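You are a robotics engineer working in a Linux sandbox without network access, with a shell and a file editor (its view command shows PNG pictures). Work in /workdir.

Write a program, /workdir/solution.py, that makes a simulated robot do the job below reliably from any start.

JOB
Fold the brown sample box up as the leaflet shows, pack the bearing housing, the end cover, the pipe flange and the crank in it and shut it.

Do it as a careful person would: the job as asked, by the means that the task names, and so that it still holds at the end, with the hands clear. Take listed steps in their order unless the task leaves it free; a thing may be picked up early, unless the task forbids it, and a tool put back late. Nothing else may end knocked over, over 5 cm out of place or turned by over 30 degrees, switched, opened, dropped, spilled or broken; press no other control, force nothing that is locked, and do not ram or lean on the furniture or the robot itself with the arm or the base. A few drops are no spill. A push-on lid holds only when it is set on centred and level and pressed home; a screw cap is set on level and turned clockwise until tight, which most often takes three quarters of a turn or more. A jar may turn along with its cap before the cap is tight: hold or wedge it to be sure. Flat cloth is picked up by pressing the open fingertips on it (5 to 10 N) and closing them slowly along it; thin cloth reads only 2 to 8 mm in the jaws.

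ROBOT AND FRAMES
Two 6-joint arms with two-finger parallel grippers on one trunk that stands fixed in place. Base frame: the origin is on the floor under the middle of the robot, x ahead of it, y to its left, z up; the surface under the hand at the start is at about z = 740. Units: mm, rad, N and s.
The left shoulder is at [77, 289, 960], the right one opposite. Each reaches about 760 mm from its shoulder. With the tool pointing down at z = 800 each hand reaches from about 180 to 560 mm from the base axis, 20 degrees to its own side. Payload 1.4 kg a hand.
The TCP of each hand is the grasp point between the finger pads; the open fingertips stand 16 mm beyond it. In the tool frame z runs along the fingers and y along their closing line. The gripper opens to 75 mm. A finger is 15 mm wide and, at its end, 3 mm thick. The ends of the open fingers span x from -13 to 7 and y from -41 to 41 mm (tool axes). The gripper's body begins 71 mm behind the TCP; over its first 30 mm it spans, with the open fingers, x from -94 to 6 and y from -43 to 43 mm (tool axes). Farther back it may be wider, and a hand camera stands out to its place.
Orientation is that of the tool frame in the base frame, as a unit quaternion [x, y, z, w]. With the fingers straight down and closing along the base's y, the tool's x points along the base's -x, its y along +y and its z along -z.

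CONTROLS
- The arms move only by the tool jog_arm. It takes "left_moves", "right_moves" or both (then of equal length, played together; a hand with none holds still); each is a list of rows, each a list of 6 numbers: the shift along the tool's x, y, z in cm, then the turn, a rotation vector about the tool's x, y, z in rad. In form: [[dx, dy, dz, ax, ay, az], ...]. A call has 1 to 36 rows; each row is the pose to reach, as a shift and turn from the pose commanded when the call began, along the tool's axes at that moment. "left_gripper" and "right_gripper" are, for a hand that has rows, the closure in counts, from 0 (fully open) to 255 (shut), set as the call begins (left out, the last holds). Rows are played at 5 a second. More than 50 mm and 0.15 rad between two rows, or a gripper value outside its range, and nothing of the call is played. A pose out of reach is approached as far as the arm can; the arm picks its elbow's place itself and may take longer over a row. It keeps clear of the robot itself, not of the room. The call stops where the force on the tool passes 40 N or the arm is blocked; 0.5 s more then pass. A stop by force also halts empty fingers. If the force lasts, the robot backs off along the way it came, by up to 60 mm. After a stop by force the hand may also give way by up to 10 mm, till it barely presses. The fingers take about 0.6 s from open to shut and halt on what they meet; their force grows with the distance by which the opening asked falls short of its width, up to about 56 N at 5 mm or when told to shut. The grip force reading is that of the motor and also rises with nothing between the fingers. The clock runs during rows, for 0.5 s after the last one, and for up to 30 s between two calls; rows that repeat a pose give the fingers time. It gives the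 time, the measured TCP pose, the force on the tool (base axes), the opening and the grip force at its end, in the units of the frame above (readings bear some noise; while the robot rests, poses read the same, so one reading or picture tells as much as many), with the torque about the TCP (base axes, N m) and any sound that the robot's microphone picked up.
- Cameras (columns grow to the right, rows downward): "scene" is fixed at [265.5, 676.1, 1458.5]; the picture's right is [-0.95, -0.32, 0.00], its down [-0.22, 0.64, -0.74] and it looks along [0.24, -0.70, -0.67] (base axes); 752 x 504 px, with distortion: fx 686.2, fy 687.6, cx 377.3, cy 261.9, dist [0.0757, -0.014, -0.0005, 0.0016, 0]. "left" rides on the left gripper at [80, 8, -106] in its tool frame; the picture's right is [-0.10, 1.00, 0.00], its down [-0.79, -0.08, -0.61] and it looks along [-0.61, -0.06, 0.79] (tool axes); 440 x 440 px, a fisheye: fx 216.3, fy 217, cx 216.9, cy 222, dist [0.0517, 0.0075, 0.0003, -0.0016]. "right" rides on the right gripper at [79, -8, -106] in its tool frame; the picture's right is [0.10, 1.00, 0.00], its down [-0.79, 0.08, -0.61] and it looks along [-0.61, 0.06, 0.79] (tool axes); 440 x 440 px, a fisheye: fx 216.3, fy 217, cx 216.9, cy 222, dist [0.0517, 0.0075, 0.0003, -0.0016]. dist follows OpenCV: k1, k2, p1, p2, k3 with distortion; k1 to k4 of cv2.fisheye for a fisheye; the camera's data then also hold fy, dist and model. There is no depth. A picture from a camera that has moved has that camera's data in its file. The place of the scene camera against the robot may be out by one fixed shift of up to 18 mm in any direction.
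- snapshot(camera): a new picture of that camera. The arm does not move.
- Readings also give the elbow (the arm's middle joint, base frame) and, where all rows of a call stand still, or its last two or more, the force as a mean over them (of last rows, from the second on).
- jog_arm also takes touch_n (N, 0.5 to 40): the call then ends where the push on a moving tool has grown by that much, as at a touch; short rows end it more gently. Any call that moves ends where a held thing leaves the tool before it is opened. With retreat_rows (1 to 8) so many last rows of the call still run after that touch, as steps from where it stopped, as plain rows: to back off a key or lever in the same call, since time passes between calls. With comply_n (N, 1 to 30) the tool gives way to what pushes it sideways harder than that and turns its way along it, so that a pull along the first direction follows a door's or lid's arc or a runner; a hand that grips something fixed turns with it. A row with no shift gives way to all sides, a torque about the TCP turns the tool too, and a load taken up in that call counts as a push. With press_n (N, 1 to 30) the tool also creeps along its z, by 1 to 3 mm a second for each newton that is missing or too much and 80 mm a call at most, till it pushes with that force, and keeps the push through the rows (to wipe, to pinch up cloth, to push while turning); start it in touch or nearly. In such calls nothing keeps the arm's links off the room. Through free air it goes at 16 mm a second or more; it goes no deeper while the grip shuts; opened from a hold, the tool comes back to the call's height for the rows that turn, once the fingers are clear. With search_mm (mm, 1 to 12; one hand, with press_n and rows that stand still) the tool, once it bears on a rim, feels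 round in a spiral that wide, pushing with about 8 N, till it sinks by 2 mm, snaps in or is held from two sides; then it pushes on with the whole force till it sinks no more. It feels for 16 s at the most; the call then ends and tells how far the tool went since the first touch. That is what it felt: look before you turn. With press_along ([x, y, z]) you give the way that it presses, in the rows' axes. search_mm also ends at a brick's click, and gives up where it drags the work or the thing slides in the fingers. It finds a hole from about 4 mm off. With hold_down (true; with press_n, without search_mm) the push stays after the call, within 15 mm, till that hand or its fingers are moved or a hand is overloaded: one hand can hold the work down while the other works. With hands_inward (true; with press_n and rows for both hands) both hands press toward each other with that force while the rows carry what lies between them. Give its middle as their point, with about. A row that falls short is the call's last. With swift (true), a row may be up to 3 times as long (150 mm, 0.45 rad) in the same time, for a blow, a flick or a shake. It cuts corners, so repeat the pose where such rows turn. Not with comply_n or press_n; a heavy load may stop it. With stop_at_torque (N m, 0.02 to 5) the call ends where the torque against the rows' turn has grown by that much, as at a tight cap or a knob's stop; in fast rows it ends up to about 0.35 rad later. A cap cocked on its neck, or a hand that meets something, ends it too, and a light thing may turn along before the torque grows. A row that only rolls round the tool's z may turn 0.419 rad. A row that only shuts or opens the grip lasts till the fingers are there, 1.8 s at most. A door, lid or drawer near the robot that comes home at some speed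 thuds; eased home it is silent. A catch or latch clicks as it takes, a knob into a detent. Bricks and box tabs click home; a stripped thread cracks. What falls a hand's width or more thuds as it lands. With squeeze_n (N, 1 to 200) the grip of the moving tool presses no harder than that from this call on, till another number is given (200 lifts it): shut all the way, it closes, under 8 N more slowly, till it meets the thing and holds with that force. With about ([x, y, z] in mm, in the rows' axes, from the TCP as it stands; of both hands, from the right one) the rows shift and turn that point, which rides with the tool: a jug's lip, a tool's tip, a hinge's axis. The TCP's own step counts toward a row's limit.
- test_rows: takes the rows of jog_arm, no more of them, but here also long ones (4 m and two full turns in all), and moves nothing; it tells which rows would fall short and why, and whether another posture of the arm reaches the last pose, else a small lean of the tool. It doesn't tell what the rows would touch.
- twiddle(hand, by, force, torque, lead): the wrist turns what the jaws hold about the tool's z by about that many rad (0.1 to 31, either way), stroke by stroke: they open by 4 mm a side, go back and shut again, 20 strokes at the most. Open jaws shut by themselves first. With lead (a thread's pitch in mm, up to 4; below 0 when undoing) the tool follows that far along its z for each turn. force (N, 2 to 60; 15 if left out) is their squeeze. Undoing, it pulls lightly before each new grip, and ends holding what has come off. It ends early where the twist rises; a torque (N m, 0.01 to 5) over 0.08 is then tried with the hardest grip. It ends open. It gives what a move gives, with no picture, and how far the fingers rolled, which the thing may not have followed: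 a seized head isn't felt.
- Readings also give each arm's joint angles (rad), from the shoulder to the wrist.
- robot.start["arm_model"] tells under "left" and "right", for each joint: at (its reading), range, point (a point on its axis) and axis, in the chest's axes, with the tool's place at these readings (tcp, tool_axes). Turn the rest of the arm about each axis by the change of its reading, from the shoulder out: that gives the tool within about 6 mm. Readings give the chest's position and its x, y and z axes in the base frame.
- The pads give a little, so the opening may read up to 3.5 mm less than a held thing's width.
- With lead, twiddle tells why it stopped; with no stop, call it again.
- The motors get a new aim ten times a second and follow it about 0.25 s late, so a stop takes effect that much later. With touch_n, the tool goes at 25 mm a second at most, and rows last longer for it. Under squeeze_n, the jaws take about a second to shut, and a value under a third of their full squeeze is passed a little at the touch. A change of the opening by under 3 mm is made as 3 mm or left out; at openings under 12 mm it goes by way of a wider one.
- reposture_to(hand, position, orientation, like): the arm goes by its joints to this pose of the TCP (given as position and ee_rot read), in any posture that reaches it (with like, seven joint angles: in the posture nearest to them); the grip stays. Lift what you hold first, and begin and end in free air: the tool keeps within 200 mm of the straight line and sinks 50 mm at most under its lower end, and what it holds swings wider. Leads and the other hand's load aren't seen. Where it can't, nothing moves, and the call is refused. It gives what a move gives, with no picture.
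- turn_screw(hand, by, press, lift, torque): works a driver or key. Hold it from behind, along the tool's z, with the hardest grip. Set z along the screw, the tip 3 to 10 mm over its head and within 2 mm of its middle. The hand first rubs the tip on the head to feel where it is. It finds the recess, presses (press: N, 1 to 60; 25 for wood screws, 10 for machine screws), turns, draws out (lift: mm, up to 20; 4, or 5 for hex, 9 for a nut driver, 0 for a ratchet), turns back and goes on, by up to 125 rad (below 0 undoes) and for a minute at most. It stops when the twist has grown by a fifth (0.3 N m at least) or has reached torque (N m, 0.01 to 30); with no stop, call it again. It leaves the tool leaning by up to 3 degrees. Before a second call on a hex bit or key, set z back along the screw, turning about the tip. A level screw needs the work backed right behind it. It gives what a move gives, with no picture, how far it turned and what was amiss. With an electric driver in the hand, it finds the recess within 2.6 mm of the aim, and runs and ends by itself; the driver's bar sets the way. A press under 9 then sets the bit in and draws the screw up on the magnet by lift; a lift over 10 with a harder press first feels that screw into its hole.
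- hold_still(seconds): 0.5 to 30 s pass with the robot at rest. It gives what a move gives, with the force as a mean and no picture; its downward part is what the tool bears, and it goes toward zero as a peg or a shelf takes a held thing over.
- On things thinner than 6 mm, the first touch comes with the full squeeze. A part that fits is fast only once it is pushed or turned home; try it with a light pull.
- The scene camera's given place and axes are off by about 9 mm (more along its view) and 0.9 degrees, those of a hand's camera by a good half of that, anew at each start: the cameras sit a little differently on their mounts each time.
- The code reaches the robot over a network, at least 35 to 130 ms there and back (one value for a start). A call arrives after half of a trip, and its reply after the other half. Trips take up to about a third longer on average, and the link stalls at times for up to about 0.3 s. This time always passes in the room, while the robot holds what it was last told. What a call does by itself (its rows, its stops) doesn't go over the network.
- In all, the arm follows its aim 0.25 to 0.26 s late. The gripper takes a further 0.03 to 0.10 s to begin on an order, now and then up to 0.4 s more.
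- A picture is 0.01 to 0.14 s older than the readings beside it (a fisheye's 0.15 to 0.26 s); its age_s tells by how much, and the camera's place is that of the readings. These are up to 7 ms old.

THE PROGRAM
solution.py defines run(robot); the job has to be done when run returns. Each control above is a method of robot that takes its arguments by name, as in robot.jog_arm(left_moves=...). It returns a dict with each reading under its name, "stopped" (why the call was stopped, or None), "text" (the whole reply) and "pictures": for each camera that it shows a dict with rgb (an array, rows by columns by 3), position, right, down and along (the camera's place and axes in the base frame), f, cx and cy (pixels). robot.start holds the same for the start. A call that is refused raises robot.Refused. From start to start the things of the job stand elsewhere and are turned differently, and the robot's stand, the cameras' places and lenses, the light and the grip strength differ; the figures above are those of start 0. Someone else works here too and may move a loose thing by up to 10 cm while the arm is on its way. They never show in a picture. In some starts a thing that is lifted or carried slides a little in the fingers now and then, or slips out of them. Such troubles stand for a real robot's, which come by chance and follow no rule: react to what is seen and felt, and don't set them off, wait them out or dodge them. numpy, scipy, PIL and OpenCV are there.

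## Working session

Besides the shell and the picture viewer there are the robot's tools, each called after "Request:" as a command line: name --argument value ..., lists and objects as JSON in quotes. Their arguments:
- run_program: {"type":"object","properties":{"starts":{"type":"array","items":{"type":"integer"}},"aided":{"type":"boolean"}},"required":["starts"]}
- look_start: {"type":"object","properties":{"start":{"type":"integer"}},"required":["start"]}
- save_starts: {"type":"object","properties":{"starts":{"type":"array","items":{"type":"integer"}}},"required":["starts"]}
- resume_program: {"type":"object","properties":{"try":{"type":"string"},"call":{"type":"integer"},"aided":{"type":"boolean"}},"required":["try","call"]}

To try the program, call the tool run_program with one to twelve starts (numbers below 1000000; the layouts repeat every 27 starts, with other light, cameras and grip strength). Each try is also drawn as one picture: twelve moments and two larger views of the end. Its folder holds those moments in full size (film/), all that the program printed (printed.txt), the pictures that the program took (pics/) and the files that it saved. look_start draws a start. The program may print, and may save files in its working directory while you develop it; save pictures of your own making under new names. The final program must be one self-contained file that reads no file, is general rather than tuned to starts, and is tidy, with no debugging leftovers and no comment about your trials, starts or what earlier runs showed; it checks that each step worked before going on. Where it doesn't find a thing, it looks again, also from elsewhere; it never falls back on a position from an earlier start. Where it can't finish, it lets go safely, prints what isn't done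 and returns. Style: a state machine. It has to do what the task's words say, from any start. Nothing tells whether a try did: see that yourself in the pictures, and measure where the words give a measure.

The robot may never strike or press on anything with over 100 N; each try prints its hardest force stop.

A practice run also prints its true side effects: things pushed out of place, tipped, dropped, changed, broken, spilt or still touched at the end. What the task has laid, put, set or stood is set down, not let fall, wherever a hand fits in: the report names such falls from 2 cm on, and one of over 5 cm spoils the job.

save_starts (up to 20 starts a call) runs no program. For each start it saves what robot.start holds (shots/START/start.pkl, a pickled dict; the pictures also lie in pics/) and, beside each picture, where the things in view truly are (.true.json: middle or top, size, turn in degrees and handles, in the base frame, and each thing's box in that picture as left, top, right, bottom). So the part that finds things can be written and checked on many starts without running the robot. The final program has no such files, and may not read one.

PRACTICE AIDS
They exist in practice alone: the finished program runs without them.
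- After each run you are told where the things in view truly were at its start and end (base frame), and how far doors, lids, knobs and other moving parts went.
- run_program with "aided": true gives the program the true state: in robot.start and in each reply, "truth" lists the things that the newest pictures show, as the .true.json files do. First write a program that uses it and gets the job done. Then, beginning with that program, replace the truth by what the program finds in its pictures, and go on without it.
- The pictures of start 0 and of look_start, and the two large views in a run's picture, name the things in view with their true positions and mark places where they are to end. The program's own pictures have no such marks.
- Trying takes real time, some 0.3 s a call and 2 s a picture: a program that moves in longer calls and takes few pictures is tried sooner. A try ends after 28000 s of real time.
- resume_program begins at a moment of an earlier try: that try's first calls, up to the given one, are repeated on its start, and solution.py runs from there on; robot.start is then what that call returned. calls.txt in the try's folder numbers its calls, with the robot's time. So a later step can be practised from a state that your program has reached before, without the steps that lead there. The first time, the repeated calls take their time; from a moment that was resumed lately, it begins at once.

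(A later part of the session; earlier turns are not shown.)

```bash
cd /workdir; ls; wc -l src/*.py; cat src/c_ops.py
```

```text
__pycache__
all.sh
cam0.py
d.sh
dev.py
ed.py
ex.sh
fit0.py
fr.sh
geo0.py
geo1.py
kin0.py
kin1.py
kin2.py
last.sh
lg.py
mk.sh
mock.py
mockall.sh
mont.py
pics
runs
shots
sm.sh
solution.py
src
src_ctx10
src_ctx8
src_ctx9
st0.py
st1.py
st2.py
start0
stiff.py
t2.sh
t_T.py
t_body.py
t_cl.py
t_cover.py
t_crop.py
t_curl.py
t_ear.py
t_ear2.py
t_ear3.py
t_flat.py
t_inbox.py
t_lift.py
t_meas.py
t_parts.py
t_parts2.py
t_pick.py
t_reach.py
t_roll.py
t_show.py
t_show2.py
t_tilt.py
t_x.py
tr.py
v
   394 src/a_core.py
   101 src/b_box.py
   483 src/c_ops.py
   283 src/d_see.py
     1 src/e0.py
     2 src/e1.py
    45 src/e2.py
    42 src/e_cal.py
    99 src/f_parts.py
   135 src/g_eyes.py
   384 src/h_job.py
    21 src/x_cal.py
   133 src/x_dev.py
    64 src/x_lib.py
  2187 total


# ---------------------------------------------------------------- folding

FRONT = ("front wall", "wall top", "inner wall")
LOCKED = dict(zip(FRONT + ("left front ear", "right front ear"), (89, 80, 99, 90, 90)))


def across(frame, point, lean, way, offset=TIP):
    """The tool closing across a crease, with its offset at a point of the crease's frame.

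    A positive lean turns it the way the panel folds. With way 1 the tool's y points to the parent panel."""
    r = rot_y(lean) @ pointing_down(90 * way)
    return frame @ pose(np.asarray(point, float) - r @ offset, r)


def fingertip(way, opening, back=0.0):
    """The inner edge of a finger's end (way 1: the finger on the tool's +y), or of its pad further back."""
    return vec(0, way * opening / 2, TIP[2] - back)


def best_way(hand, frame, points):
    """Which way round the hand gets more easily to these (point, lean) pairs."""
    return max((1, -1), key=lambda way: hand.ease([across(frame, p, lean, way) for p, lean in points]))


def touching(point, r):
    """The tool with these axes and the end of its shut fingers at a point."""
    return pose(point - r @ TIP, r)


def pinning(hand, point, toward, lean=-8.0):
    """The shut fingers on a point, their flat side toward the other hand's work and leaning away from it."""
    frame = pose(point, rot_z(heading(toward)))
    return across(frame, (0, 0, 0), lean, best_way(hand, frame, [((0, 0, 0), lean)]))


class Folder:
    """What the hands do to the box. Each move notes what it should have changed, for the next look."""

    def __init__(self, rig):
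        self.rig = rig
        self.box = None
        self.hoped = {}

    def hold(self, hand, target, force=22.0):
        """Pins the card to the table with the shut fingers."""
        self.rig.approach(hand, shifted(target, (0, 0, 20)), grip={hand: 0})
        self.rig.move({hand: [target, hand.pressing(target, vec(0, 0, -force))]}, step=14)

    def let_go(self, hand):
        """Takes the weight off pressing fingers, then lifts them."""
        self.rig.move({hand: [hand.pose, shifted(hand.pose, (0, 0, 50))]}, step=20)

    def lift(self, hand, name, roll=34.0):
        """Pinches a flat panel between its edge and its crease and tips it up."""
        rig, frame = self.rig, self.box.hinge(name)
        width = PANELS[name].width * cosd(self.box.angles[name])

        def ease(along, way):
            return hand.ease([across(frame, (4, along, 0), lean, way, fingertip(way, width)) for lean in (0, roll)])

        spots = (0, -25, 25, -50, 50) if "side" in name else (0,)
        along, way = max(itertools.product(spots, (1, -1)), key=lambda choice: min(ease(*choice), 0.2))
        heel, level, wide = vec(4, along, CARD / 2), -4.0, width + 11

        def at(lean, opening, force, rise=0.0):
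            finger = fingertip(way, opening)
            return hand.pressing(across(frame, heel + (0, 0, rise), lean, way, finger), vec(0, 0, -force), finger)

        self.hoped = {name: self.box.angles[name] / 2 + 14}
        rig.approach(hand, at(level, wide, 0, 25), grip={hand: wide}, squeeze_n=200)
        for tries_left in (2, 1, 0):
            rig.move({hand: [at(level, wide, 0, 4), at(level, wide, 2), at(level, wide, 14)]}, step=10)
            rig.move({hand: at(level, wide - 8, 14)}, grip={hand: 10}, rest=2, squeeze_n=8)
            excess = hand.width - width
            REP(hand, 'touched')
            if -2.5 < excess < 3 or not tries_left:
                break
            rig.move({hand: [at(level, wide, 2), at(level, wide, 0, 6)]}, step=12, grip={hand: wide}, squeeze_n=200)
            heel[0] -= np.clip(excess, -5, 5) if hand.width > 20 else 4
        heel[0], _, height = apply(inverse(frame) @ hand.pose, fingertip(way, hand.width))
        if height < -9:
            raise Trouble(f"there is no table under the {name}")
        rig.move({hand: at(level, hand.width, 30)}, step=12)
        rig.move({hand: hand.aim}, squeeze_n=24, rest=1)
        pinched = hand.width
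        REP(hand, 'pinched')
        rig.move({hand: [at(18, pinched, 30), at(24, pinched, 24), at(roll, pinched, 20)]}, step=45, turn_step=4.5)
        rig.call("hold_still", seconds=3)
        REP(hand, 'rolled')
        rig.move({hand: at(roll - 4, pinched, 5)}, step=20, grip={hand: pinched + 4}, squeeze_n=200)
        rig.move({hand: [at(roll - 10, wide, 3), at(roll / 2, wide, 0, 8), at(0, wide, 0, 40)]}, grip={hand: wide})

    def follow(self, hand, stations, point, stride=8, most=5.0):
        """Leads a point of the tool through (pose, force) stations, pushing harder where it lags.

        Returns the index of the station that it got to."""
        track = np.array([apply(target, point) for target, _ in stations])
        forward = unit(np.gradient(track, axis=0))
        last = len(stations) - 1
        done, extra, tries = 0, 0.0, 0
        for _ in range(2 * last // stride + 3):
            goal = min(done + stride, last)
            path = []
            for i in np.linspace(done, goal, 4)[1:].round().astype(int):
                friction = np.clip(3 * forward[i], -1, 1) * (0.6, 0.6, 1.5)
                path.append(hand.pressing(stations[i][0], stations[i][1] + friction + extra * forward[i], point))
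            self.rig.move({hand: path}, step=12)
            done = int(np.argmin(np.linalg.norm(track - apply(hand.pose, point), axis=1)))
            lag = (track[goal] - apply(hand.pose, point)) @ forward[goal]
            extra = float(np.clip(extra + 0.2 * lag, -2, most))
            tries += goal == last
            if done >= last - 1 or tries == 4:
                break
        REP(hand, f'follow {done}/{last} extra {extra:.1f}', point)
        return done

    def sweep(self, hand, name, stages, lean=(-30.0, -30.0), crush=False, ease_out=False):
        """Gets a finger behind a panel that stands off the table and pushes it through these stages.

        To crush is to press the panel right over afterwards, so that it stays upright when let go."""
        rig, box = self.rig, self.box
        chain, opening = list(stages[-1]), 24.0
        frame = box.hinge(chain[0])
        local, axes = inverse(frame), frame[:3, :3]
        width = PANELS[name].width
        begin = np.array([box.angles[k] for k in chain])
        keys = np.array([begin] + [v for v in ([s[k] for k in chain] for s in stages) if sum(v) > begin.sum()])
        slopes = keys.sum(1)
        edge = apply(local @ box.leaf(name), (-width, 0, -CARD / 2))
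        depth = float(np.clip((edge[2] + CARD / 2 - 0.5) / cosd(lean[0]), 2, 9))
        last = apply(local @ box.bent(stages[-1]).leaf(name), (-width, 0, 0))
        way = best_way(hand, frame, [(edge, lean[0]), (last, lean[1])])
        finger = fingertip(-way, opening)

        def contact(angles):
            """The tool's pose and the force that it takes."""
            bent, slope = box.bent(dict(zip(chain, angles))), sum(angles)
            tilt = np.interp(slope, (100, max(slopes[-1], 101)), lean)
            on_edge = slope < 90 + tilt
            point = apply(local @ bent.leaf(name), (-width + (0 if on_edge else depth), 0, -CARD / 2))
            arms = np.array([point - (local @ bent.hinge(k))[:3, 3] for k in chain])
            moments = [crease_moment(a) * PANELS[k].length for k, a in zip(chain, angles)]
            push = np.linalg.lstsq(np.c_[arms[:, 2], -arms[:, 0]], moments, rcond=0.1)[0]
            force = vec(push[0], 0, push[1]) + np.interp(slope, (25, 60), (4, 0)) * vec(cosd(slope), 0, -sind(slope))
            return across(frame, point, tilt, way, fingertip(-way, opening, depth * on_edge)), axes @ force

        self.hoped = dict(zip(chain, springback(vec(165) if crush else keys[-1])))
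        states = [[np.interp(s, slopes, k) for k in keys.T] for s in np.arange(slopes[0], slopes[-1] + 1.5, 3)]
        stations = [contact(angles) for angles in states]
        first = stations[0][0]
        outside = shifted(first, -10 * axes[:, 0])
        rig.travel({hand: shifted(outside, (0, 0, 25))}, grip={hand: opening})
        rig.move({hand: [hand.pressing(outside, vec(0, 0, -1.5), finger),
                         hand.pressing(first, axes @ vec(4 * (slopes[0] < 45), 0, -0.5), finger)]}, step=10)
        peak = np.array(states[self.follow(hand, stations, finger)])
        if crush:
            peak = vec(157)
            for force in np.arange(17, 33, 3):
                rig.move({hand: hand.pressing(hand.pose, axes @ vec(0.35, 0, -0.94) * force, finger)}, step=6)
                x, _, z = apply(local @ hand.pose, finger)
                if heading((-x, z)) % 360 > peak[0] and force > 22:
                    break
        rig.call("hold_still", seconds=4)
        REP(hand, f'peak {peak}', finger)
        path = []
        for s in np.linspace(0.2, 1, 5):
            target, force = contact(peak + s * (springback(peak) - 6 - peak))
            path.append(hand.pressing(target, force * (1 - s), finger))
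        if ease_out:
            inner = fingertip(way, opening)
            path += [across(frame, (6, 0, 27), -10, way, inner),
                     hand.pressing(across(frame, (-9, 0, 26), -15, way, inner), axes @ vec(-2.2, 0, 0), inner)]
            rig.move({hand: path}, step=12, rest=2)
            path = [across(frame, (5, 0, 28), -10, way, inner)]
            rig.move({hand: path + [shifted(path[-1], (0, 0, 35))]}, step=15)
        else:
            rig.move({hand: path + [shifted(path[-1], axes @ vec(-12, 0, 35))]}, step=15)

    def ear_paths(self, box, name, peak=138.0):
        """Ways for the shut fingers to sweep an ear of a raised side in, each as (pose, force) stations.

        The tips lead, low down, and rise as they go; else they would tip the side in and jam the ear on the card."""
        angles = np.arange(box.angles[name] - 18, peak + 2, 5)
        leaves = [box.bent({name: a}).leaf(name) for a in angles]
        top, side = np.sign(leaves[0][2, 1]), box.hinge(PANELS[name].parent)
        for turned, lean in itertools.product((90, 75, 105, 60, 120, 135), (18, 8)):
            r = turn(side[:3, 1], -lean) @ pointing_down(heading(side[:, 0]) + top * turned)
            stations = []
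            for leaf, angle in zip(leaves, angles):
                normal = unit(leaf[:3, 2] * (1, 1, 0))
                seen = r.T @ normal
                bulk = max(7.5 * seen[0], -15 * seen[0]) + 4 * abs(seen[1])
                point = apply(leaf, (-38, 0, -CARD / 2)) - bulk * normal
                point[2] = TABLE + np.interp(angle, (-30, 90), (11, 24))
                stations.append((touching(point, r), normal * 0.9 * crease_moment(angle - box.angles[name])))
            yield stations

    def plan_ear(self, box, name):
        """The hand that tucks an ear in, its stations and where the other hand holds the box; None if out of reach."""
        options = []
        far = -np.sign(PANELS[name].hinge[0, 3])
        for hand, stations in itertools.product(self.rig.hands.values(), self.ear_paths(box, name)):
            other, path = self.rig.other(hand), [t for t, _ in stations[::-7] + stations[:1]]
            ease = min(hand.ease(path), hand.ease([shifted(t, (0, 0, 35)) for t in path[1:]]) + 0.04)
            for x, y in ((70, 0), (70, 20), (70, -20), (0, 70), (40, 135), (0, 135)) if ease > 0.08 else ():
                point = box.point(far * x, y, CARD)
                pin = pinning(other, point, path[0][:3, 3] - point)
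                room = min(min(clearance(pin, t) - 22, hand.sign * (t[1, 3] - point[1]) - 60) for t in path)
                least = min(ease, other.ease([pin]), other.ease([shifted(pin, (0, 0, 50))]) + 0.04, 0.08 + room / 150)
                options.append((min(least, 0.2) + room / 1e5 - len(options) / 5e3, hand, stations, pin))
        best = max(options, key=lambda option: option[0], default=(0,))
        return best[1:] if best[0] > 0.08 else None

    def tuck_ear(self, name, hand, stations, pin):
        rig, other = self.rig, self.rig.other(hand)
        self.hoped = {name: 84}
        P('      facing', heading((inverse(self.box.place) @ stations[0][0])[:, 0]), heading(stations[0][0][:, 0]), apply(inverse(self.box.place) @ pin, TIP))
        self.hold(other, pin)
        side = PANELS[name].parent
        if self.box.angles[side] > 87:
            frame, r = self.box.hinge(side), stations[0][0][:3, :3]
            along = np.clip(apply(inverse(frame), stations[0][0][:3, 3])[1], -35, 35)
            inside, against = (touching(apply(frame, (x, along, 28)), r) for x in (24, 4))
            rig.travel({hand: inside}, grip={hand: 0}, height=70)
            rig.move({hand: [hand.pressing(against, -1.5 * frame[:3, 0])] * 2 + [inside]}, step=8)
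            self.hoped[side] = 84
        rig.travel({hand: shifted(stations[0][0], (0, 0, 35))}, grip={hand: 0}, height=70)
        rig.move({hand: stations[0][0]}, step=12)
        done = self.follow(hand, stations, TIP, stride=7, most=1.5)
        rig.call("hold_still", seconds=4)
        back = [t for t, _ in stations[max(done - 15, 0):done + 1:3]][::-1]
        rig.move({hand: back + [shifted(back[-1], (0, 0, 35))]}, step=15)
        self.let_go(other)

    def seat_ears(self, hand):
        """Presses the front ears down on the base, so that the wall's top can pass over them."""
        for side in SIDES:
            box = self.box.bent({side + " side": 90, side + " front ear": 86})
            leaf = box.leaf(side + " front ear")
            top = apply(leaf, (-24, 0, 0)) * (1, 1, 0) + (0, 0, TABLE + 37)
            targets = [touching(top, pointing_down(heading(leaf[:, 2]) + a)) for a in (0, 180, 30, -30, 150, -150)]
            target = max(targets, key=lambda t: min(hand.ease([t, shifted(t, (0, 0, 25))]), 0.15))
            self.rig.approach(hand, shifted(target, (0, 0, 20)), grip={hand: 0}, height=75)
            self.rig.move({hand: [target, hand.pressing(target, vec(0, 0, -5))]}, step=8, rest=2)
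            REP(hand, 'seated')
            self.rig.move({hand: [target, shifted(target, (0, 0, 25))]}, step=15)

    def curl(self, hand):
        """Pushes the raised inner wall over from close to its crease; else the crease below it would stay flat."""
        rig, box = self.rig, self.box
        frame = box.hinge("front wall")
        keys = np.array([[box.angles[name] for name in FRONT], (90, 8, 34), (90, 22, 45), (90, 88, 45)])
        slopes = np.maximum.accumulate(keys.sum(1))
        way = best_way(hand, frame, [((-30, 0, 52), -30), ((18, 0, 30), -5)])
        finger = fingertip(-way, 27)
        stations = []
        for slope in np.arange(slopes[0], slopes[-1], 4):
            leaf = box.bent({name: np.interp(slope, slopes, k) for name, k in zip(FRONT, keys.T)}).leaf("inner wall")
            point = apply(inverse(frame) @ leaf, (-12, 0, -CARD / 2))
            force = np.interp(slope, (110, 132, 152), (3, 5.5, 11)) * vec(sind(slope - 24), 0, cosd(slope - 24))
            lean = np.interp(slope, (100, 220), (-30, -5))
            stations.append((across(frame, point, lean, way, finger), frame[:3, :3] @ force))
        self.hoped = dict(zip(FRONT, (52, 50, 25)))
        outside = shifted(stations[0][0], -6 * frame[:3, 0])
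        rig.travel({hand: outside @ pose((0, 0, -35))}, grip={hand: 27})
        rig.move({hand: outside}, step=12)
        self.follow(hand, stations, finger, stride=5, most=4)
        rig.call("hold_still", seconds=4)
        REP(hand, 'curled', finger)
        back = [hand.pressing(target, share * force, finger)
                for (target, force), share in zip(stations[::-5], (0.7, 0.45, 0.25, 0.1))]
        rig.move({hand: back + [shifted(back[-1], frame[:3, :3] @ vec(-20, 0, 45))]}, step=15)

    def roll_in(self, hand):
        """One finger rights the front wall while the other turns the inner wall down; both press its tabs home."""
        rig, box = self.rig, self.box
        frame = box.hinge("front wall")
        axes = frame[:3, :3]
        begin = apply(inverse(frame) @ box.leaf("inner wall"), (-18, 0, 0))[0] - 45
        way = best_way(hand, frame, [((begin, 0, 24), -45), ((0, 0, 5), 0)])
        outer = fingertip(-way, 42)
        stations = [(across(frame, (x, 0, 24), -45, way, outer), axes[:, 0] * np.interp(x, (-45, -22, -7), (0, 3, 6)))
                    for x in np.arange(begin, -6, 2.5)]
        self.hoped = {name: LOCKED[name] for name in FRONT}
        rig.travel({hand: shifted(stations[0][0], (0, 0, 25))}, grip={hand: 42})
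        rig.move({hand: stations[0][0]}, step=12)
        self.follow(hand, stations, outer, most=2)

        def close_in(height, lean, opening, inward, down):
            target = across(frame, (-2, 0, height), lean, way, fingertip(-way, opening))
            rig.move({hand: hand.pressing(target, axes @ vec(inward, 0, -down))}, step=10, grip={hand: opening},
                     squeeze_n=200)
            REP(hand, f'shut {opening}', fingertip(-way, opening))

        for stage in ((25, -32, 38, 5, 3), (24, -17, 34, 3.5, 5), (18, -7, 30, 2, 6), (10, -3, 25, 1, 6)):
            close_in(*stage)
        astride = across(frame, (3.6, 0, 5), 0, way)
        for deepest in (6.5, 3.5):
            for down in (8, 10, 12, 15):
                close_in(4, -3, 25, 0.5, down)
                if apply(hand.pose, TIP)[2] < TABLE + deepest:
                    break
            close_in(5, -3, 25, 0.5, 3)
            rig.move({hand: hand.pressing(astride, axes @ vec(0.5, 0, -1))}, step=8, grip={hand: 0}, rest=3)
            if hand.width < 13:
                break
        for _ in range(3):
            rig.move({hand: hand.pressing(astride, vec(0, 0, -22))}, step=8, squeeze_n=14, rest=2)
            REP(hand, 'pressed')
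            rig.move({hand: astride}, step=12)
            if rig.clicks or hand.width > 13:
                break
            rig.move({hand: [astride, shifted(astride, (0, 0, 7))]}, grip={hand: 14}, squeeze_n=200, rest=1)
            rig.move({hand: hand.aim}, grip={hand: 0}, rest=3)
        rig.move({hand: hand.aim}, grip={hand: 60}, squeeze_n=200, rest=1)
        rig.move({hand: shifted(astride, (0, 0, 60))})

    def press_tabs(self, hand, force):
        """Presses down on the top of the rolled wall."""
        rig, frame = self.rig, self.box.hinge("front wall")
        target = touching(apply(frame, (4, 0, 41)), pointing_down(heading(frame[:, 0]) + 90))
        target = max((target @ pose(rotation=rot_z(a)) for a in (90, -90)), key=lambda t: hand.ease([t]))
        rig.approach(hand, shifted(target, (0, 0, 15)), grip={hand: 0})
        rig.move({hand: [target, hand.pressing(target, vec(0, 0, -force))]}, step=8, rest=3)
        REP(hand, 'tabs')
        self.let_go(hand)

    def drag(self, places):
        """Slides the flat blank under the fingertips through as many of these places as the hands can.

        Two shut hands are the first choice; where only one gets to the blank, it works with spread fingers."""
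        rig, box = self.rig, self.box
        moves = [place @ inverse(box.place) for place in places]
        choices = []
        for along in range(-40, 171, 30):
            middle = box.point(0, along, CARD)
            for slant in (-20, 0, 20):
                choices.append({hand: [touching(apply(m, middle + rot_z(slant) @ vec(0, 85 * hand.sign, 0)),
                                                pointing_down(175 * hand.sign)) for m in moves]
                                for hand in rig.hands.values()})
            for hand in rig.hands.values():
                choices.append({hand: [m @ touching(middle, pointing_down(160 * hand.sign)) for m in moves]})

        def length(paths):
            for i, tips in enumerate(zip(*paths.values())):
                if np.ptp([t[0, 3] for t in tips]) > 70 or any(
                        h.ease([t, shifted(t, (0, 0, 25))]) < 0.06 or t[0, 3] < 260 for h, t in zip(paths, tips)):
                    return i
            return len(places)

        def worth(paths):
            count = length(paths)
            xs = [[t[0, 3] for t in path[:count]] for path in paths.values()]
            if count < 3:
                return -np.inf
            return count + min(np.min(xs) - 345, 0) / 8 - np.ptp(xs, axis=0).mean() / 300 + 10 * len(paths)

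        paths = max(choices, key=worth)
        count = length(paths)
        P('   drag', count, [p[0][:2, 3] for p in paths.values()])
        if count < 3:
            raise Trouble("the hands can't slide the blank from where it lies")
        if len(paths) == 1:
            (hand, tips), = paths.items()
            rig.approach(hand, shifted(tips[0], (0, 0, 20)), clear_of=tips[count - 1], grip={hand: 60})
        else:
            rig.travel({h: shifted(p[0], (0, 0, 20)) for h, p in paths.items()}, grip=dict.fromkeys(paths, 0))
        self.box = Box(places[count - 1], box.angles)
        down, lasts = vec(0, 0, -5), {hand: tips[count - 1] for hand, tips in paths.items()}
        pulls = {h: 2.5 * unit(np.gradient([t[:3, 3] for t in p[:count]], axis=0) + 1e-6) for h, p in paths.items()}
        rig.move({h: [p[0], h.pressing(p[0], down)] + [h.pressing(t, down + pull) for t, pull in zip(p, pulls[h])]
                  for h, p in paths.items()}, step=12)
        for _ in range(2):
            P('      lag', [apply(t, TIP) - apply(h.pose, TIP) for h, t in lasts.items()], [h.push() for h in lasts])
            rig.move({h: shifted(h.aim, (apply(t, TIP) - apply(h.pose, TIP)) * (1, 1, 0)) for h, t in lasts.items()},
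                     step=8)
        P('      lag', [apply(t, TIP) - apply(h.pose, TIP) for h, t in lasts.items()], [h.push() for h in lasts])
        rig.move({h: [h.pose, shifted(h.pose, (0, 0, 30))] for h in lasts}, step=12)

    def carry(self, places):
        """Takes the box by a standing side and slides it through as many of these places as one grasp allows."""
        rig, box = self.rig, self.box
        options, sides = [], [side for side in SIDES if box.angles[side + " side"] > 45]
        for lean, along, hand, side, way in itertools.product((0, -20), (0, -22, 22), rig.hands.values(), sides, (1, -1)):
            wall = box.bent({side + " side": 91} if box.angles[side + " front ear"] > 45 else {}).leaf(side + " side")
            grasp = inverse(box.place) @ across(wall, (-24, along, 0), -90, way)
            grasp = touching(apply(grasp, TIP), grasp[:3, :3] @ rot_y(lean))
            path = list(itertools.takewhile(lambda t: hand.ease([t, t @ pose((0, 0, -35))]) > 0.1,
                                            (p @ grasp for p in places)))
            options.append((hand, path))
        hand, path = max(options, key=lambda option: len(option[1]))
        P('   carry', hand.name, len(path))
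        if len(path) < 2:
            raise Trouble("no hand can slide the box from where it stands")
        inmost = min(path, key=lambda t: hand.sign * t[1, 3])
        rig.approach(hand, path[0] @ pose((0, 0, -30)), clear_of=inmost, grip={hand: 30}, squeeze_n=200)
        rig.move({hand: path[0]}, step=12)
        rig.move({hand: path[0]}, grip={hand: 0}, squeeze_n=20, rest=3)
        self.box = Box(places[len(path) - 1], box.angles)
        rig.move({hand: path}, step=20)
        rig.move({hand: path[-1]}, grip={hand: 26}, squeeze_n=200)
        rig.move({hand: path[-1] @ pose((0, 0, -30))}, step=15)

    def raise_lid(self, hand, name):
        """Takes the lid by a wing and swings it upright, so that the back wall stays raised."""
        rig, box, other = self.rig, self.box, self.rig.other(hand)
        axes = box.place[:3, :3]
        slopes = np.linspace(box.angles["back wall"], 84, 15)
        path = []
        for slope in slopes:
            wing = box.bent({"back wall": slope, "lid": slope / 7, name: 68}).frame(name)
            closing = -hand.sign * wing[:3, 2]
            sideways = unit(np.cross(closing, axes @ rot_x(-slope / 8) @ vec(0, 0, -1)))
            r = np.transpose([sideways, closing, np.cross(sideways, closing)])
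            path.append(touching(apply(wing, (108 * hand.sign, 222, CARD / 2)) + r @ vec(3, 0, 5), r))
        pin = touching(box.point(-45 * hand.sign, -20, CARD),
                       axes @ rot_y(-18 * hand.sign) @ rot_x(-4) @ pointing_down(90 + 90 * hand.sign))
        rig.approach(other, shifted(pin, (0, 0, 50)), grip={other: 0})
        rig.move({other: [pin, other.pressing(pin, vec(0, 0, -22))]}, step=14)
        outward = axes[:, 0] * hand.sign
        self.hoped = {"back wall": 34, "lid": 0}
        rig.travel({hand: shifted(path[0], 3 * outward) @ pose((0, 0, -35))}, grip={hand: 30}, squeeze_n=200)
        rig.move({hand: shifted(path[0], 3 * outward)}, step=12)
        rig.move({hand: path[0]}, grip={hand: 0}, squeeze_n=22, rest=4)
        rig.move({hand: path[0]}, squeeze_n=12, rest=2)
        REP(hand, 'gripped')
        rig.move({hand: path}, step=10)
        rig.call("hold_still", seconds=3)
        REP(hand, 'pulled')
        down = [t for t, slope in zip(path, slopes) if slope > 32][::-1]
        rig.move({hand: down}, step=20)
        REP(hand, 'lowered')
        free = shifted(down[-1], 8 * outward)
        rig.move({hand: free}, grip={hand: 36}, squeeze_n=200)
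        rig.move({hand: shifted(free, 10 * outward + (0, 0, 45))}, step=15)
        self.let_go(other)

    def lower_lid(self):
        """Presses both wings in and leads the lid down between the hands, till the wings are inside."""
        rig, box = self.rig, self.box
        begin = vec(box.angles["back wall"], box.angles["lid"])
        keys = np.array([begin, (max(begin[0] + 1, 90), max(begin[1], 10)), (91, 76)])
        slopes = keys.sum(1)
        wings = {rig.left: "right wing", rig.right: "left wing"}

        def contact(hand, slope, fold=90.0, force=0.0, away=0.0):
            back, lid = (np.interp(slope, slopes, k) for k in keys.T)
            bent = box.bent({"back wall": back, "lid": lid, wings[hand]: fold})
            inward = box.place[:3, 0] * -hand.sign
            point = apply(bent.frame(wings[hand]), (hand.sign * 102, 218, 0)) - away * inward
            finger = fingertip(-hand.sign, 6) - (3, 0, 0)
            target = across(pose(point, rot_z(heading(inward) - 5 * hand.sign)), (0, 0, 0), -20, -hand.sign, finger)
            weight = np.interp(slope, (70, 90, 130, 160), (-1, 3, 3, 2)) if force else 0
            return hand.pressing(target, force * inward - vec(0, 0, weight), finger)

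        first, last = slopes[0], slopes[-1]
        self.hoped = {"back wall": 90, "lid": 60, "left wing": 86, "right wing": 86}
        rig.travel({h: shifted(contact(h, first, 45, away=19), (0, 0, 30)) for h in wings},
                   grip=dict.fromkeys(wings, 0))
        rig.move({h: [contact(h, first, 45, away=19), contact(h, first, 55, 1), contact(h, first, 90, 12)]
                  for h in wings}, step=10, rest=2)
        for slopes_now in np.linspace(first, last, 25)[1:].reshape(-1, 3):
            rig.move({h: [contact(h, s, 90, 12) for s in slopes_now] for h in wings}, step=12)
            REP(rig.left, f'slope {slopes_now[-1]:.0f}')
        rig.move({h: [contact(h, last, away=6), shifted(contact(h, last, away=15), (0, 0, 60))] for h in wings}, step=15)

    def press_lid(self, hand):
        """Pushes the lid home along its arc with the shut fingers."""
        rig, box = self.rig, self.box
        arc = [apply(box.bent({"lid": angle}).frame("lid"), (45 * hand.sign, 228, 0))
               for angle in np.linspace(min(box.angles["lid"], 80) - 8, 90, 7)]
        paths = ([touching(point, pointing_down(facing * hand.sign) @ rot_y(-lean)) for point in arc]
                 for lean in (0, 15) for facing in (170, 140, 110))
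        path = max(paths, key=lambda path: min(hand.ease([shifted(path[0], (0, 0, 15)), path[-1]]), 0.12))
        self.hoped = {"back wall": 90, "lid": 91}
        rig.approach(hand, shifted(path[0], (0, 0, 10)), grip={hand: 0})
        rig.move({hand: [hand.pressing(t, vec(0, 0, -f)) for t, f in zip(path, np.linspace(0, 4, len(path)))]}, step=8)
        rig.move({hand: hand.pressing(path[-1], vec(0, 0, -9))}, step=8)
        rig.call("hold_still", seconds=4)
        REP(hand, 'lid pressed')
        self.let_go(hand)
```

```bash
cd /workdir; cat src/a_core.py; cat src/b_box.py
```

```text
"""Folds the brown sample box as its leaflet shows, packs four parts in it and shuts it.

Lengths are in mm; angles are in degrees unless they belong to a joint. Poses are 4x4 matrices.
"""
import itertools
import re

import cv2
import numpy as np
from scipy import ndimage, optimize
from scipy.spatial.transform import Rotation

SIDES = ("left", "right")
STIFFNESS = np.array([80.0, 80, 80, 10, 10, 10])    # N m/rad, from the shoulder to the wrist
FRICTION = np.array([0.5, 0.8, 0.8, 0.1, 0.1, 0.1])  # N m
TIP = np.array([0.0, 0, 16])                        # the end of the shut fingers, in the tool's frame
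WRIST = np.array([-44.0, 0, -167])                  # where the last two joints' axes meet
BODY = np.array([(x, y, -86.0) for x in (-94, 6) for y in (-43, 43)])    # the corners of the gripper's body
CAMERA = np.array([80.0, 0, -106])
TRUNK_X, TRUNK_Z = 184.0, 915.0                     # the hands keep beyond or above the beam that the arms stand on
SPAN = 75.0                                         # the widest opening
TABLE = 740.0


class Trouble(Exception):
    """A step did not work out."""


class Stopped(Trouble):
    """The robot ended a move by itself."""


# ---------------------------------------------------------------- geometry

def vec(*values):
    return np.array(values, float)


def unit(v):
    v = np.asarray(v, float)
    return v / np.linalg.norm(v, axis=-1, keepdims=True)


def sind(a):
    return np.sin(np.radians(a))


def cosd(a):
    return np.cos(np.radians(a))


def wrap(a, period=360.0):
    return (a + period / 2) % period - period / 2


def exp_rot(v):
    return cv2.Rodrigues(np.asarray(v, float))[0]


def log_rot(r):
    w = vec(r[2, 1] - r[1, 2], r[0, 2] - r[2, 0], r[1, 0] - r[0, 1]) / 2
    s, c = np.linalg.norm(w), (np.trace(r) - 1) / 2
    if c < -0.99:
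        return Rotation.from_matrix(r).as_rotvec()
    return w * (np.arctan2(s, c) / s if s > 1e-9 else 1.0)


def turn(axis, degrees):
    return exp_rot(unit(axis) * np.radians(degrees))


def rot_x(a):
    return turn((1, 0, 0), a)


def rot_y(a):
    return turn((0, 1, 0), a)


def rot_z(a):
    return turn((0, 0, 1), a)


def pose(position=(0, 0, 0), rotation=None):
    t = np.eye(4)
    t[:3, 3] = position
    if rotation is not None:
        t[:3, :3] = rotation
    return t


def nudge(x):
    """The pose of a shift (mm) and a rotation vector (degrees)."""
    return pose(x[:3], exp_rot(np.radians(x[3:6])))


def inverse(t):
    return pose(-t[:3, :3].T @ t[:3, 3], t[:3, :3].T)


def apply(t, points):
    return np.asarray(points, float) @ t[:3, :3].T + t[:3, 3]


def shifted(t, shift):
    return pose(t[:3, 3] + shift, t[:3, :3])


def orthonormal(r):
    u, _, v = np.linalg.svd(r)
    return u @ v


def blend(a, b, s):
    r = a[:3, :3] @ exp_rot(s * log_rot(a[:3, :3].T @ b[:3, :3]))
    return pose(a[:3, 3] + s * (b[:3, 3] - a[:3, 3]), r)


def gap(a, b):
    """Distance (mm) and angle (degrees) between two poses."""
    return (np.linalg.norm(a[:3, 3] - b[:3, 3]),
            np.degrees(np.linalg.norm(log_rot(a[:3, :3].T @ b[:3, :3]))))


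def heading(v):
    return np.degrees(np.arctan2(v[1], v[0]))


def pointing_down(facing):
    """Tool axes with the fingers down and the camera's side toward the given heading."""
    return rot_z(facing) @ np.diag([1.0, -1.0, -1.0])


def clearance(a, b):
    """The room between the bodies of two grippers, seen from above."""
    first, second = apply(a, BODY)[:, :2], apply(b, BODY)[:, :2]
    axes = unit([t[:2, i] * sign for t in (a, b) for i in (0, 1) for sign in (1, -1)]).T
    return ((first @ axes).min(axis=0) - (second @ axes).max(axis=0)).max()


# ---------------------------------------------------------------- arms

class Chain:
    """The nominal kinematics of one arm."""

    def __init__(self, model, chest):
        used = [i for i, axis in enumerate(model["axis"]) if np.any(axis)]
        self.used = used
        self.at = np.array(model["at"])[used]
        self.low, self.high = np.array(model["range"])[used].T
        self.axes = unit(np.array(model["axis"])[used])
        self.points = np.array(model["point"])[used] + chest
        self.tool = pose(np.add(model["tcp"], chest), orthonormal(np.transpose(model["tool_axes"])))
        self.shoulder = self.points[0]

    def frames(self, q):
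        """The tool's pose with each joint's axis and a point on it."""
        r, t = np.eye(3), np.zeros(3)
        axes, points = np.empty((6, 3)), np.empty((6, 3))
        for i in range(6):
            axes[i], points[i] = r @ self.axes[i], r @ self.points[i] + t
            r = r @ exp_rot(self.axes[i] * (q[i] - self.at[i]))
            t = points[i] - r @ self.points[i]
        return pose(t, r) @ self.tool, axes, points

    def forward(self, q):
        return self.frames(q)[0]

    def jacobian(self, q):
        tool, axes, points = self.frames(q)
        return tool, np.vstack([np.cross(axes, tool[:3, 3] - points).T, axes.T])

    def guess(self, target):
        """Rough joint angles for a pose with the fingers more or less down."""
        def bearings(tool):
            wrist = apply(tool, WRIST) - self.shoulder
            return heading(wrist), wrap(heading(tool[:3, 0]) - heading(-wrist))
        q = self.at.copy()
        q[1:5] = 0.7, 1.4, 1.0, np.pi / 2
        swing, roll = np.radians(np.subtract(bearings(target), bearings(self.tool)))
        q[0] += swing * np.sign(self.axes[0, 2])
        q[5] += roll * np.sign(self.axes[5, 2])
        return q

    def solve(self, target, seed):
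        """Joint angles for a pose, near the seed and regardless of limits; None if too far."""
        q = np.array(seed, float)
        for _ in range(40):
            tool, jac = self.jacobian(q)
            error = np.r_[target[:3, 3] - tool[:3, 3], 200 * log_rot(target[:3, :3] @ tool[:3, :3].T)]
            if np.abs(error).max() < 0.02:
                return q
            jac[3:] *= 200
            step = np.linalg.solve(jac.T @ jac + 4 * np.eye(6), jac.T @ error)
            q += step * min(1.0, 0.5 / np.abs(step).max())
        return None

    def margin(self, q):
        return -1.0 if q is None else float(np.minimum(q - self.low, self.high - q).min())


class Hand:
    """One arm: its readings, what it was last told, and how far its readings are off."""

    def __init__(self, name, start):
        self.name = name
        self.sign = 1 if name == "left" else -1
        self.chain = Chain(start["arm_model"][name], np.array(start["chest position"]))
        self.offsets = np.zeros(6)
        self.shift = np.zeros(3)
        self.mount = np.eye(4)
        self.backlash = np.zeros(6)
        self.closure = 0
        self.load = None
        self.q = None
        self.travel = np.zeros(6)
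        self.read(start)
        self.sent, self.sent_q = self.reading.copy(), self.q.copy()

    def read(self, reply):
        name = self.name
        self.reading = pose(reply[name + "_position"], Rotation.from_quat(reply[name + "_ee_rot"]).as_matrix())
        q = np.array(reply[name + "_joint angles"])[self.chain.used]
        if self.q is not None:
            self.travel = np.clip(self.travel + (q - self.q) / 0.004, -1, 1)
        self.q = q
        self.width = reply[name + "_gripper_width"]
        self.force = np.array(reply.get(name + "_mean force", reply[name + "_contact_force"]))

    def true_pose(self, q):
        return shifted(self.chain.forward(q + self.offsets), self.shift)

    @property
    def pose(self):
        """Where the tool is."""
        return self.true_pose(self.q)

    @property
    def aim(self):
        """Where the tool would be if nothing held it back."""
        return self.true_pose(self.sent_q)

    def joints_for(self, target, seed=None):
        seed = self.chain.guess(target) if seed is None else seed + self.offsets
        q = self.chain.solve(shifted(target, -self.shift), seed)
        return None if q is None else q - self.offsets

    def ease(self, targets):
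        """How far (rad) the joints stay from their limits at all of these poses; less if the trunk is close."""
        least = np.inf
        for target in targets:
            q = self.joints_for(target)
            if q is None:
                return -1.0
            x, _, z = apply(self.chain.forward(q), [*BODY, CAMERA]).T
            room = np.maximum(x - TRUNK_X + (0, 0, 0, 0, 15), z - TRUNK_Z - (15, 15, 15, 15, 0)).min()
            least = min(least, self.chain.margin(q), room / 50)
        return least

    def above(self, target, height):
        """Joint angles for the fingertips over a pose, as near to a height above the table as the arm gets."""
        for rise in [*np.arange(TABLE + height - apply(target, TIP)[2], 0, -10), 0]:
            q = self.joints_for(shifted(target, (0, 0, rise)))
            if self.chain.margin(q) > 0.02:
                return q
        return None

    def stance(self, x, y, height, facing=180.0, about_x=0.0, about_y=0.0):
        """A pose by its fingertips' place and its camera's heading; the right hand mirrors the left."""
        r = rot_x(self.sign * about_x) @ rot_y(about_y) @ pointing_down(self.sign * facing)
        return pose(vec(x, self.sign * y, TABLE + height) - r @ TIP, r)

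    def lever(self, q, point):
        """Joint torques (N m) for each newton that a point of the tool exerts."""
        tool, axes, points = self.chain.frames(q + self.offsets)
        return np.cross(axes, apply(tool, point) - points) / 1000

    def pressing(self, target, force, point=TIP):
        """The aim that makes the soft joints exert a force while the tool is at the target."""
        q = self.joints_for(target)
        if q is None:
            raise Trouble(f"the {self.name} hand can't reach {target[:3, 3].round()}")
        return self.true_pose(q + self.lever(q, point) @ force / STIFFNESS)

    def push(self, point=TIP):
        """The force that a point of the tool exerts, told by how far the joints give."""
        torque = STIFFNESS * (self.sent_q - self.q)
        return np.linalg.lstsq(self.lever(self.q, point) / FRICTION[:, None], torque / FRICTION, rcond=None)[0]


class Rig:
    """Moves the hands through true poses."""

    def __init__(self, robot):
        self.robot = robot
        self.hands = {name: Hand(name, robot.start) for name in SIDES}
        self.left, self.right = self.hands["left"], self.hands["right"]
        self.headroom = 100.0
        self.adrift = False
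        self.clicks = 0

    def call(self, control, **arguments):
        """Uses a control and takes its readings. A stop makes the robot drop both hands' aims."""
        reply = getattr(self.robot, control)(**arguments)
        for hand in self.hands.values() if "clock" in reply else ():
            hand.read(reply)
        self.clicks += str(reply.get("heard")).count("click")
        if reply.get("stopped"):
            self.drop_aims(self.hands.values())
            raise Stopped(reply["stopped"])
        return reply

    def drop_aims(self, hands):
        for hand in hands:
            hand.sent, hand.sent_q = hand.reading.copy(), hand.q.copy()
        self.adrift = True

    def other(self, hand):
        return self.right if hand is self.left else self.left

    def anchor(self):
        """Gives each hand an absolute aim in free air, from which the relative moves can be reckoned again."""
        for hand in self.hands.values():
            target = hand.chain.forward(hand.sent_q)
            self.call("reposture_to", hand=hand.name, position=target[:3, 3].tolist(),
                      orientation=Rotation.from_matrix(target[:3, :3]).as_quat().tolist())
            hand.sent = target
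        self.adrift = False

    def approach(self, hand, target, clear_of=None, **options):
        """Takes a hand to its work while the other one makes room for it, or for a later pose of it."""
        other, targets = self.other(hand), {hand: target}
        room = float(np.clip(other.sign * (target if clear_of is None else clear_of)[1, 3] + 340, 200, 450))
        if other.sign * other.aim[1, 3] < room - 10:
            targets[other] = other.stance(310, room, 160)
        self.travel(targets, **options)

    def travel(self, targets, height=None, **options):
        """Takes hands to their targets by way of a height above the table, swinging the joints."""
        paths, height = {}, height or self.headroom
        for hand, target in targets.items():
            first, last = hand.above(hand.aim, height), hand.above(target, height)
            if last is None:
                raise Trouble(f"the {hand.name} hand can't get to {target[:3, 3].round()}")
            paths[hand] = hand.sent_q if first is None else first, last
        count = max(int(np.abs(last - first).max() / 0.13) + 2 for first, last in paths.values())
        for hand, (first, last) in paths.items():
            raised = (hand.above(hand.true_pose(q), height) for q in np.linspace(first, last, count))
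            paths[hand] = [hand.true_pose(q) for q in raised if q is not None] + [targets[hand]]
        self.move(paths, step=45, turn_step=8.3, **options)

    def move(self, paths, step=30.0, turn_step=7.0, rest=0, grip=None, **options):
        """Plays the hands' lists of poses together; step is the longest way of one row."""
        paths = {h: [h.aim] + ([p] if isinstance(p, np.ndarray) else list(p)) for h, p in paths.items()}
        count = max(map(len, paths.values()))
        paths = {h: p + p[-1:] * (count - len(p)) for h, p in paths.items()}
        rows = {h: [h.sent_q] for h in paths}
        for i in range(1, count):
            spans = np.array([gap(p[i - 1], p[i]) for p in paths.values()]) / (step, turn_step)
            parts = int(np.ceil(spans.max() - 1e-2))
            for hand, path in paths.items():
                for k in range(1, parts + 1):
                    target = blend(path[i - 1], path[i], k / parts)
                    q = hand.joints_for(target, rows[hand][-1])
                    if hand.chain.margin(q) < 0.005:
                        raise Trouble(f"the {hand.name} hand can't reach {target[:3, 3].round()}")
                    rows[hand].append(q)
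        rows = {h: (r[1:] or r) + r[-1:] * rest for h, r in rows.items()}
        for hand, opening in (grip or {}).items():
            hand.closure = int(np.clip(round(255 * (1 - opening / SPAN)), 0, 255))
        for first in range(0, max(map(len, rows.values())), 36):
            self.play({h: r[first:first + 36] for h, r in rows.items()}, options)

    def play(self, rows, options):
        """One call's worth of rows. Where card merely leaves the fingers, the hands take up their ways again."""
        arguments = dict(options)
        for hand, joints in rows.items():
            steps = [inverse(hand.sent) @ hand.chain.forward(q) for q in joints]
            arguments[hand.name + "_moves"] = [np.r_[s[:3, 3] / 10, log_rot(s[:3, :3])].tolist() for s in steps]
            arguments[hand.name + "_gripper"] = hand.closure
        ways = {hand: [hand.sent_q] for hand in self.hands.values()} | rows
        try:
            reply = self.call("jog_arm", **arguments)
        except Stopped as stop:
            if "left the tool" not in str(stop) or any(hand.load for hand in rows):
                raise
            row = int(re.search(r"row (\d+)|$", str(stop))[1] or 1)
            return self.move({h: [h.true_pose(q) for q in way[row - 1:] or way] for h, way in ways.items()}, 20, **options)
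        short = next((reply[key] for key in reply if "out of reach" in key), None)
        if short:
            self.drop_aims(rows)
            raise Trouble(short)
        for hand, joints in rows.items():
            hand.sent, hand.sent_q = hand.chain.forward(joints[-1]), joints[-1]


# ---------------------------------------------------------------- the box

CARD = 2.8


class Panel:
    """A piece of the flat blank (x to the box's right, y toward its lid) and the crease it turns about."""

    def __init__(self, parent, outline, crease=(0, 0), inward=0, width=0.0, length=0.0):
        self.parent, self.width, self.length = parent, width, length
        self.outline = np.array(outline, float)
        self.hinge = pose((*crease, CARD / 2), rot_z(inward))

    def mirrored(self):
        return Panel(self.parent.replace("left", "right"), self.outline[::-1] * (-1, 1),
                     self.hinge[:2, 3] * (-1, 1), 180 - heading(self.hinge[:, 0]), self.width, self.length)


def symmetric(half):
    return half + [(-x, y) for x, y in half[::-1]]


PANELS = {
    "base": Panel(None, symmetric([(96.5, -76.5), (96.5, 76.5)])),
    "left side": Panel("base", [(-96.5, -73), (-96.5, 73), (-135.3, 73), (-135.3, -73)], (-96.5, 0), 0, 38.8, 146),
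    "left front ear": Panel("left side", [(-100, -73.1), (-133.7, -73.1), (-133.7, -104), (-124, -123.4),
                                          (-100, -123.4)], (-117, -73.1), 90, 50.3, 34),
    "left back ear": Panel("left side", [(-100, 73.1), (-100, 120.3), (-124, 120.3), (-133.6, 100),
                                         (-133.6, 73.1)], (-117, 73.1), -90, 47.2, 34),
    "front wall": Panel("base", symmetric([(97.7, -115.6), (97.7, -76.5)]), (0, -76.5), 90, 39.1, 195),
    "wall top": Panel("front wall", symmetric([(93.5, -122.5), (93.5, -115.6)]), (0, -115.6), 90, 6.9, 187),
    "inner wall": Panel("wall top", symmetric([(36, -159.2), (36, -162.2), (70.5, -162.2), (70.5, -159.2),
                                               (90.7, -159.2), (90.7, -122.5)]), (0, -122.5), 90, 36.7, 181),
    "back wall": Panel("base", symmetric([(97, 76.5), (97, 115.6)]), (0, 76.5), -90, 39.1, 194),
    "lid": Panel("back wall", symmetric([(92.5, 115.6), (92.5, 258.8)]), (0, 115.6), -90, 143.2, 185),
    "left wing": Panel("lid", [(-92.1, 121.5), (-92.1, 252.5), (-123.3, 240.5), (-123.3, 157), (-115, 141),
                               (-107, 130), (-100, 124)], (-92.1, 197), 0, 31.2, 131),
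    "flap": Panel("lid", symmetric([(87, 258.8), (76, 291.7)]), (0, 258.8), -90, 32.9, 174),
}
PANELS.update({name.replace("left", "right"): panel.mirrored() for name, panel in PANELS.items() if "left" in name})


def lineage(name):
    """A panel and those that it hangs on."""
    return [name] + lineage(PANELS[name].parent) if name else []


def crease_moment(angle):
    """What a new crease resists with when it is bent that far, in N mm for each mm of its length."""
    return np.interp(angle, (0, 21, 90, 180), (0, 0.55, 1.0, 1.25))


def springback(peak):
    """Where a crease comes to rest after it was bent that far."""
    return np.interp(peak, (21, 88, 180), (0, 50, 107))


class Box:
    """Where the box lies and how far its creases are folded."""

    def __init__(self, place, angles=None):
        self.place = place
        self.angles = dict.fromkeys(PANELS, 0.0) | (angles or {})

    def bent(self, angles):
        return Box(self.place, self.angles | angles)

    def hinge(self, name):
        """The frame of a crease: x toward the parent panel, y along the crease, z off the inner face."""
        return self.frame(PANELS[name].parent) @ PANELS[name].hinge

    def leaf(self, name):
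        """The crease's frame as it turns with its panel, which lies along -x."""
        return self.hinge(name) @ pose(rotation=rot_y(self.angles[name]))

    def frame(self, name):
        """Carries points of the flat blank to where this panel has them now."""
        return self.place if name == "base" else self.leaf(name) @ inverse(PANELS[name].hinge)

    def point(self, x, y, z=0.0):
        return apply(self.place, (x, y, z))

    def corners(self, name):
        return apply(self.frame(name), np.insert(PANELS[name].outline, 2, CARD, axis=1))

    def extent(self):
        """The greatest x, y and z of any of its corners."""
        return np.vstack([self.corners(name) for name in PANELS]).max(axis=0)

    def edge_height(self, name):
        """How far a panel's free edge has risen."""
        return apply(self.leaf(name), (-PANELS[name].width, 0, 0))[2] - TABLE - CARD / 2

    def glide(self, target, pivot, limit):
        """Places along a slide to the target that turns about a pivot and keeps the box short of x = limit."""
        middle = pose((*pivot, 0))
        places = [blend(self.place @ middle, target @ middle, s) @ inverse(middle) for s in np.linspace(0, 1, 13)]
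        excess = [max(Box(place, self.angles).extent()[0] - limit, 0) for place in places]
        return [self.place] + [shifted(place, (-e, 0, 0)) for place, e in zip(places[1:], excess[1:])]
```

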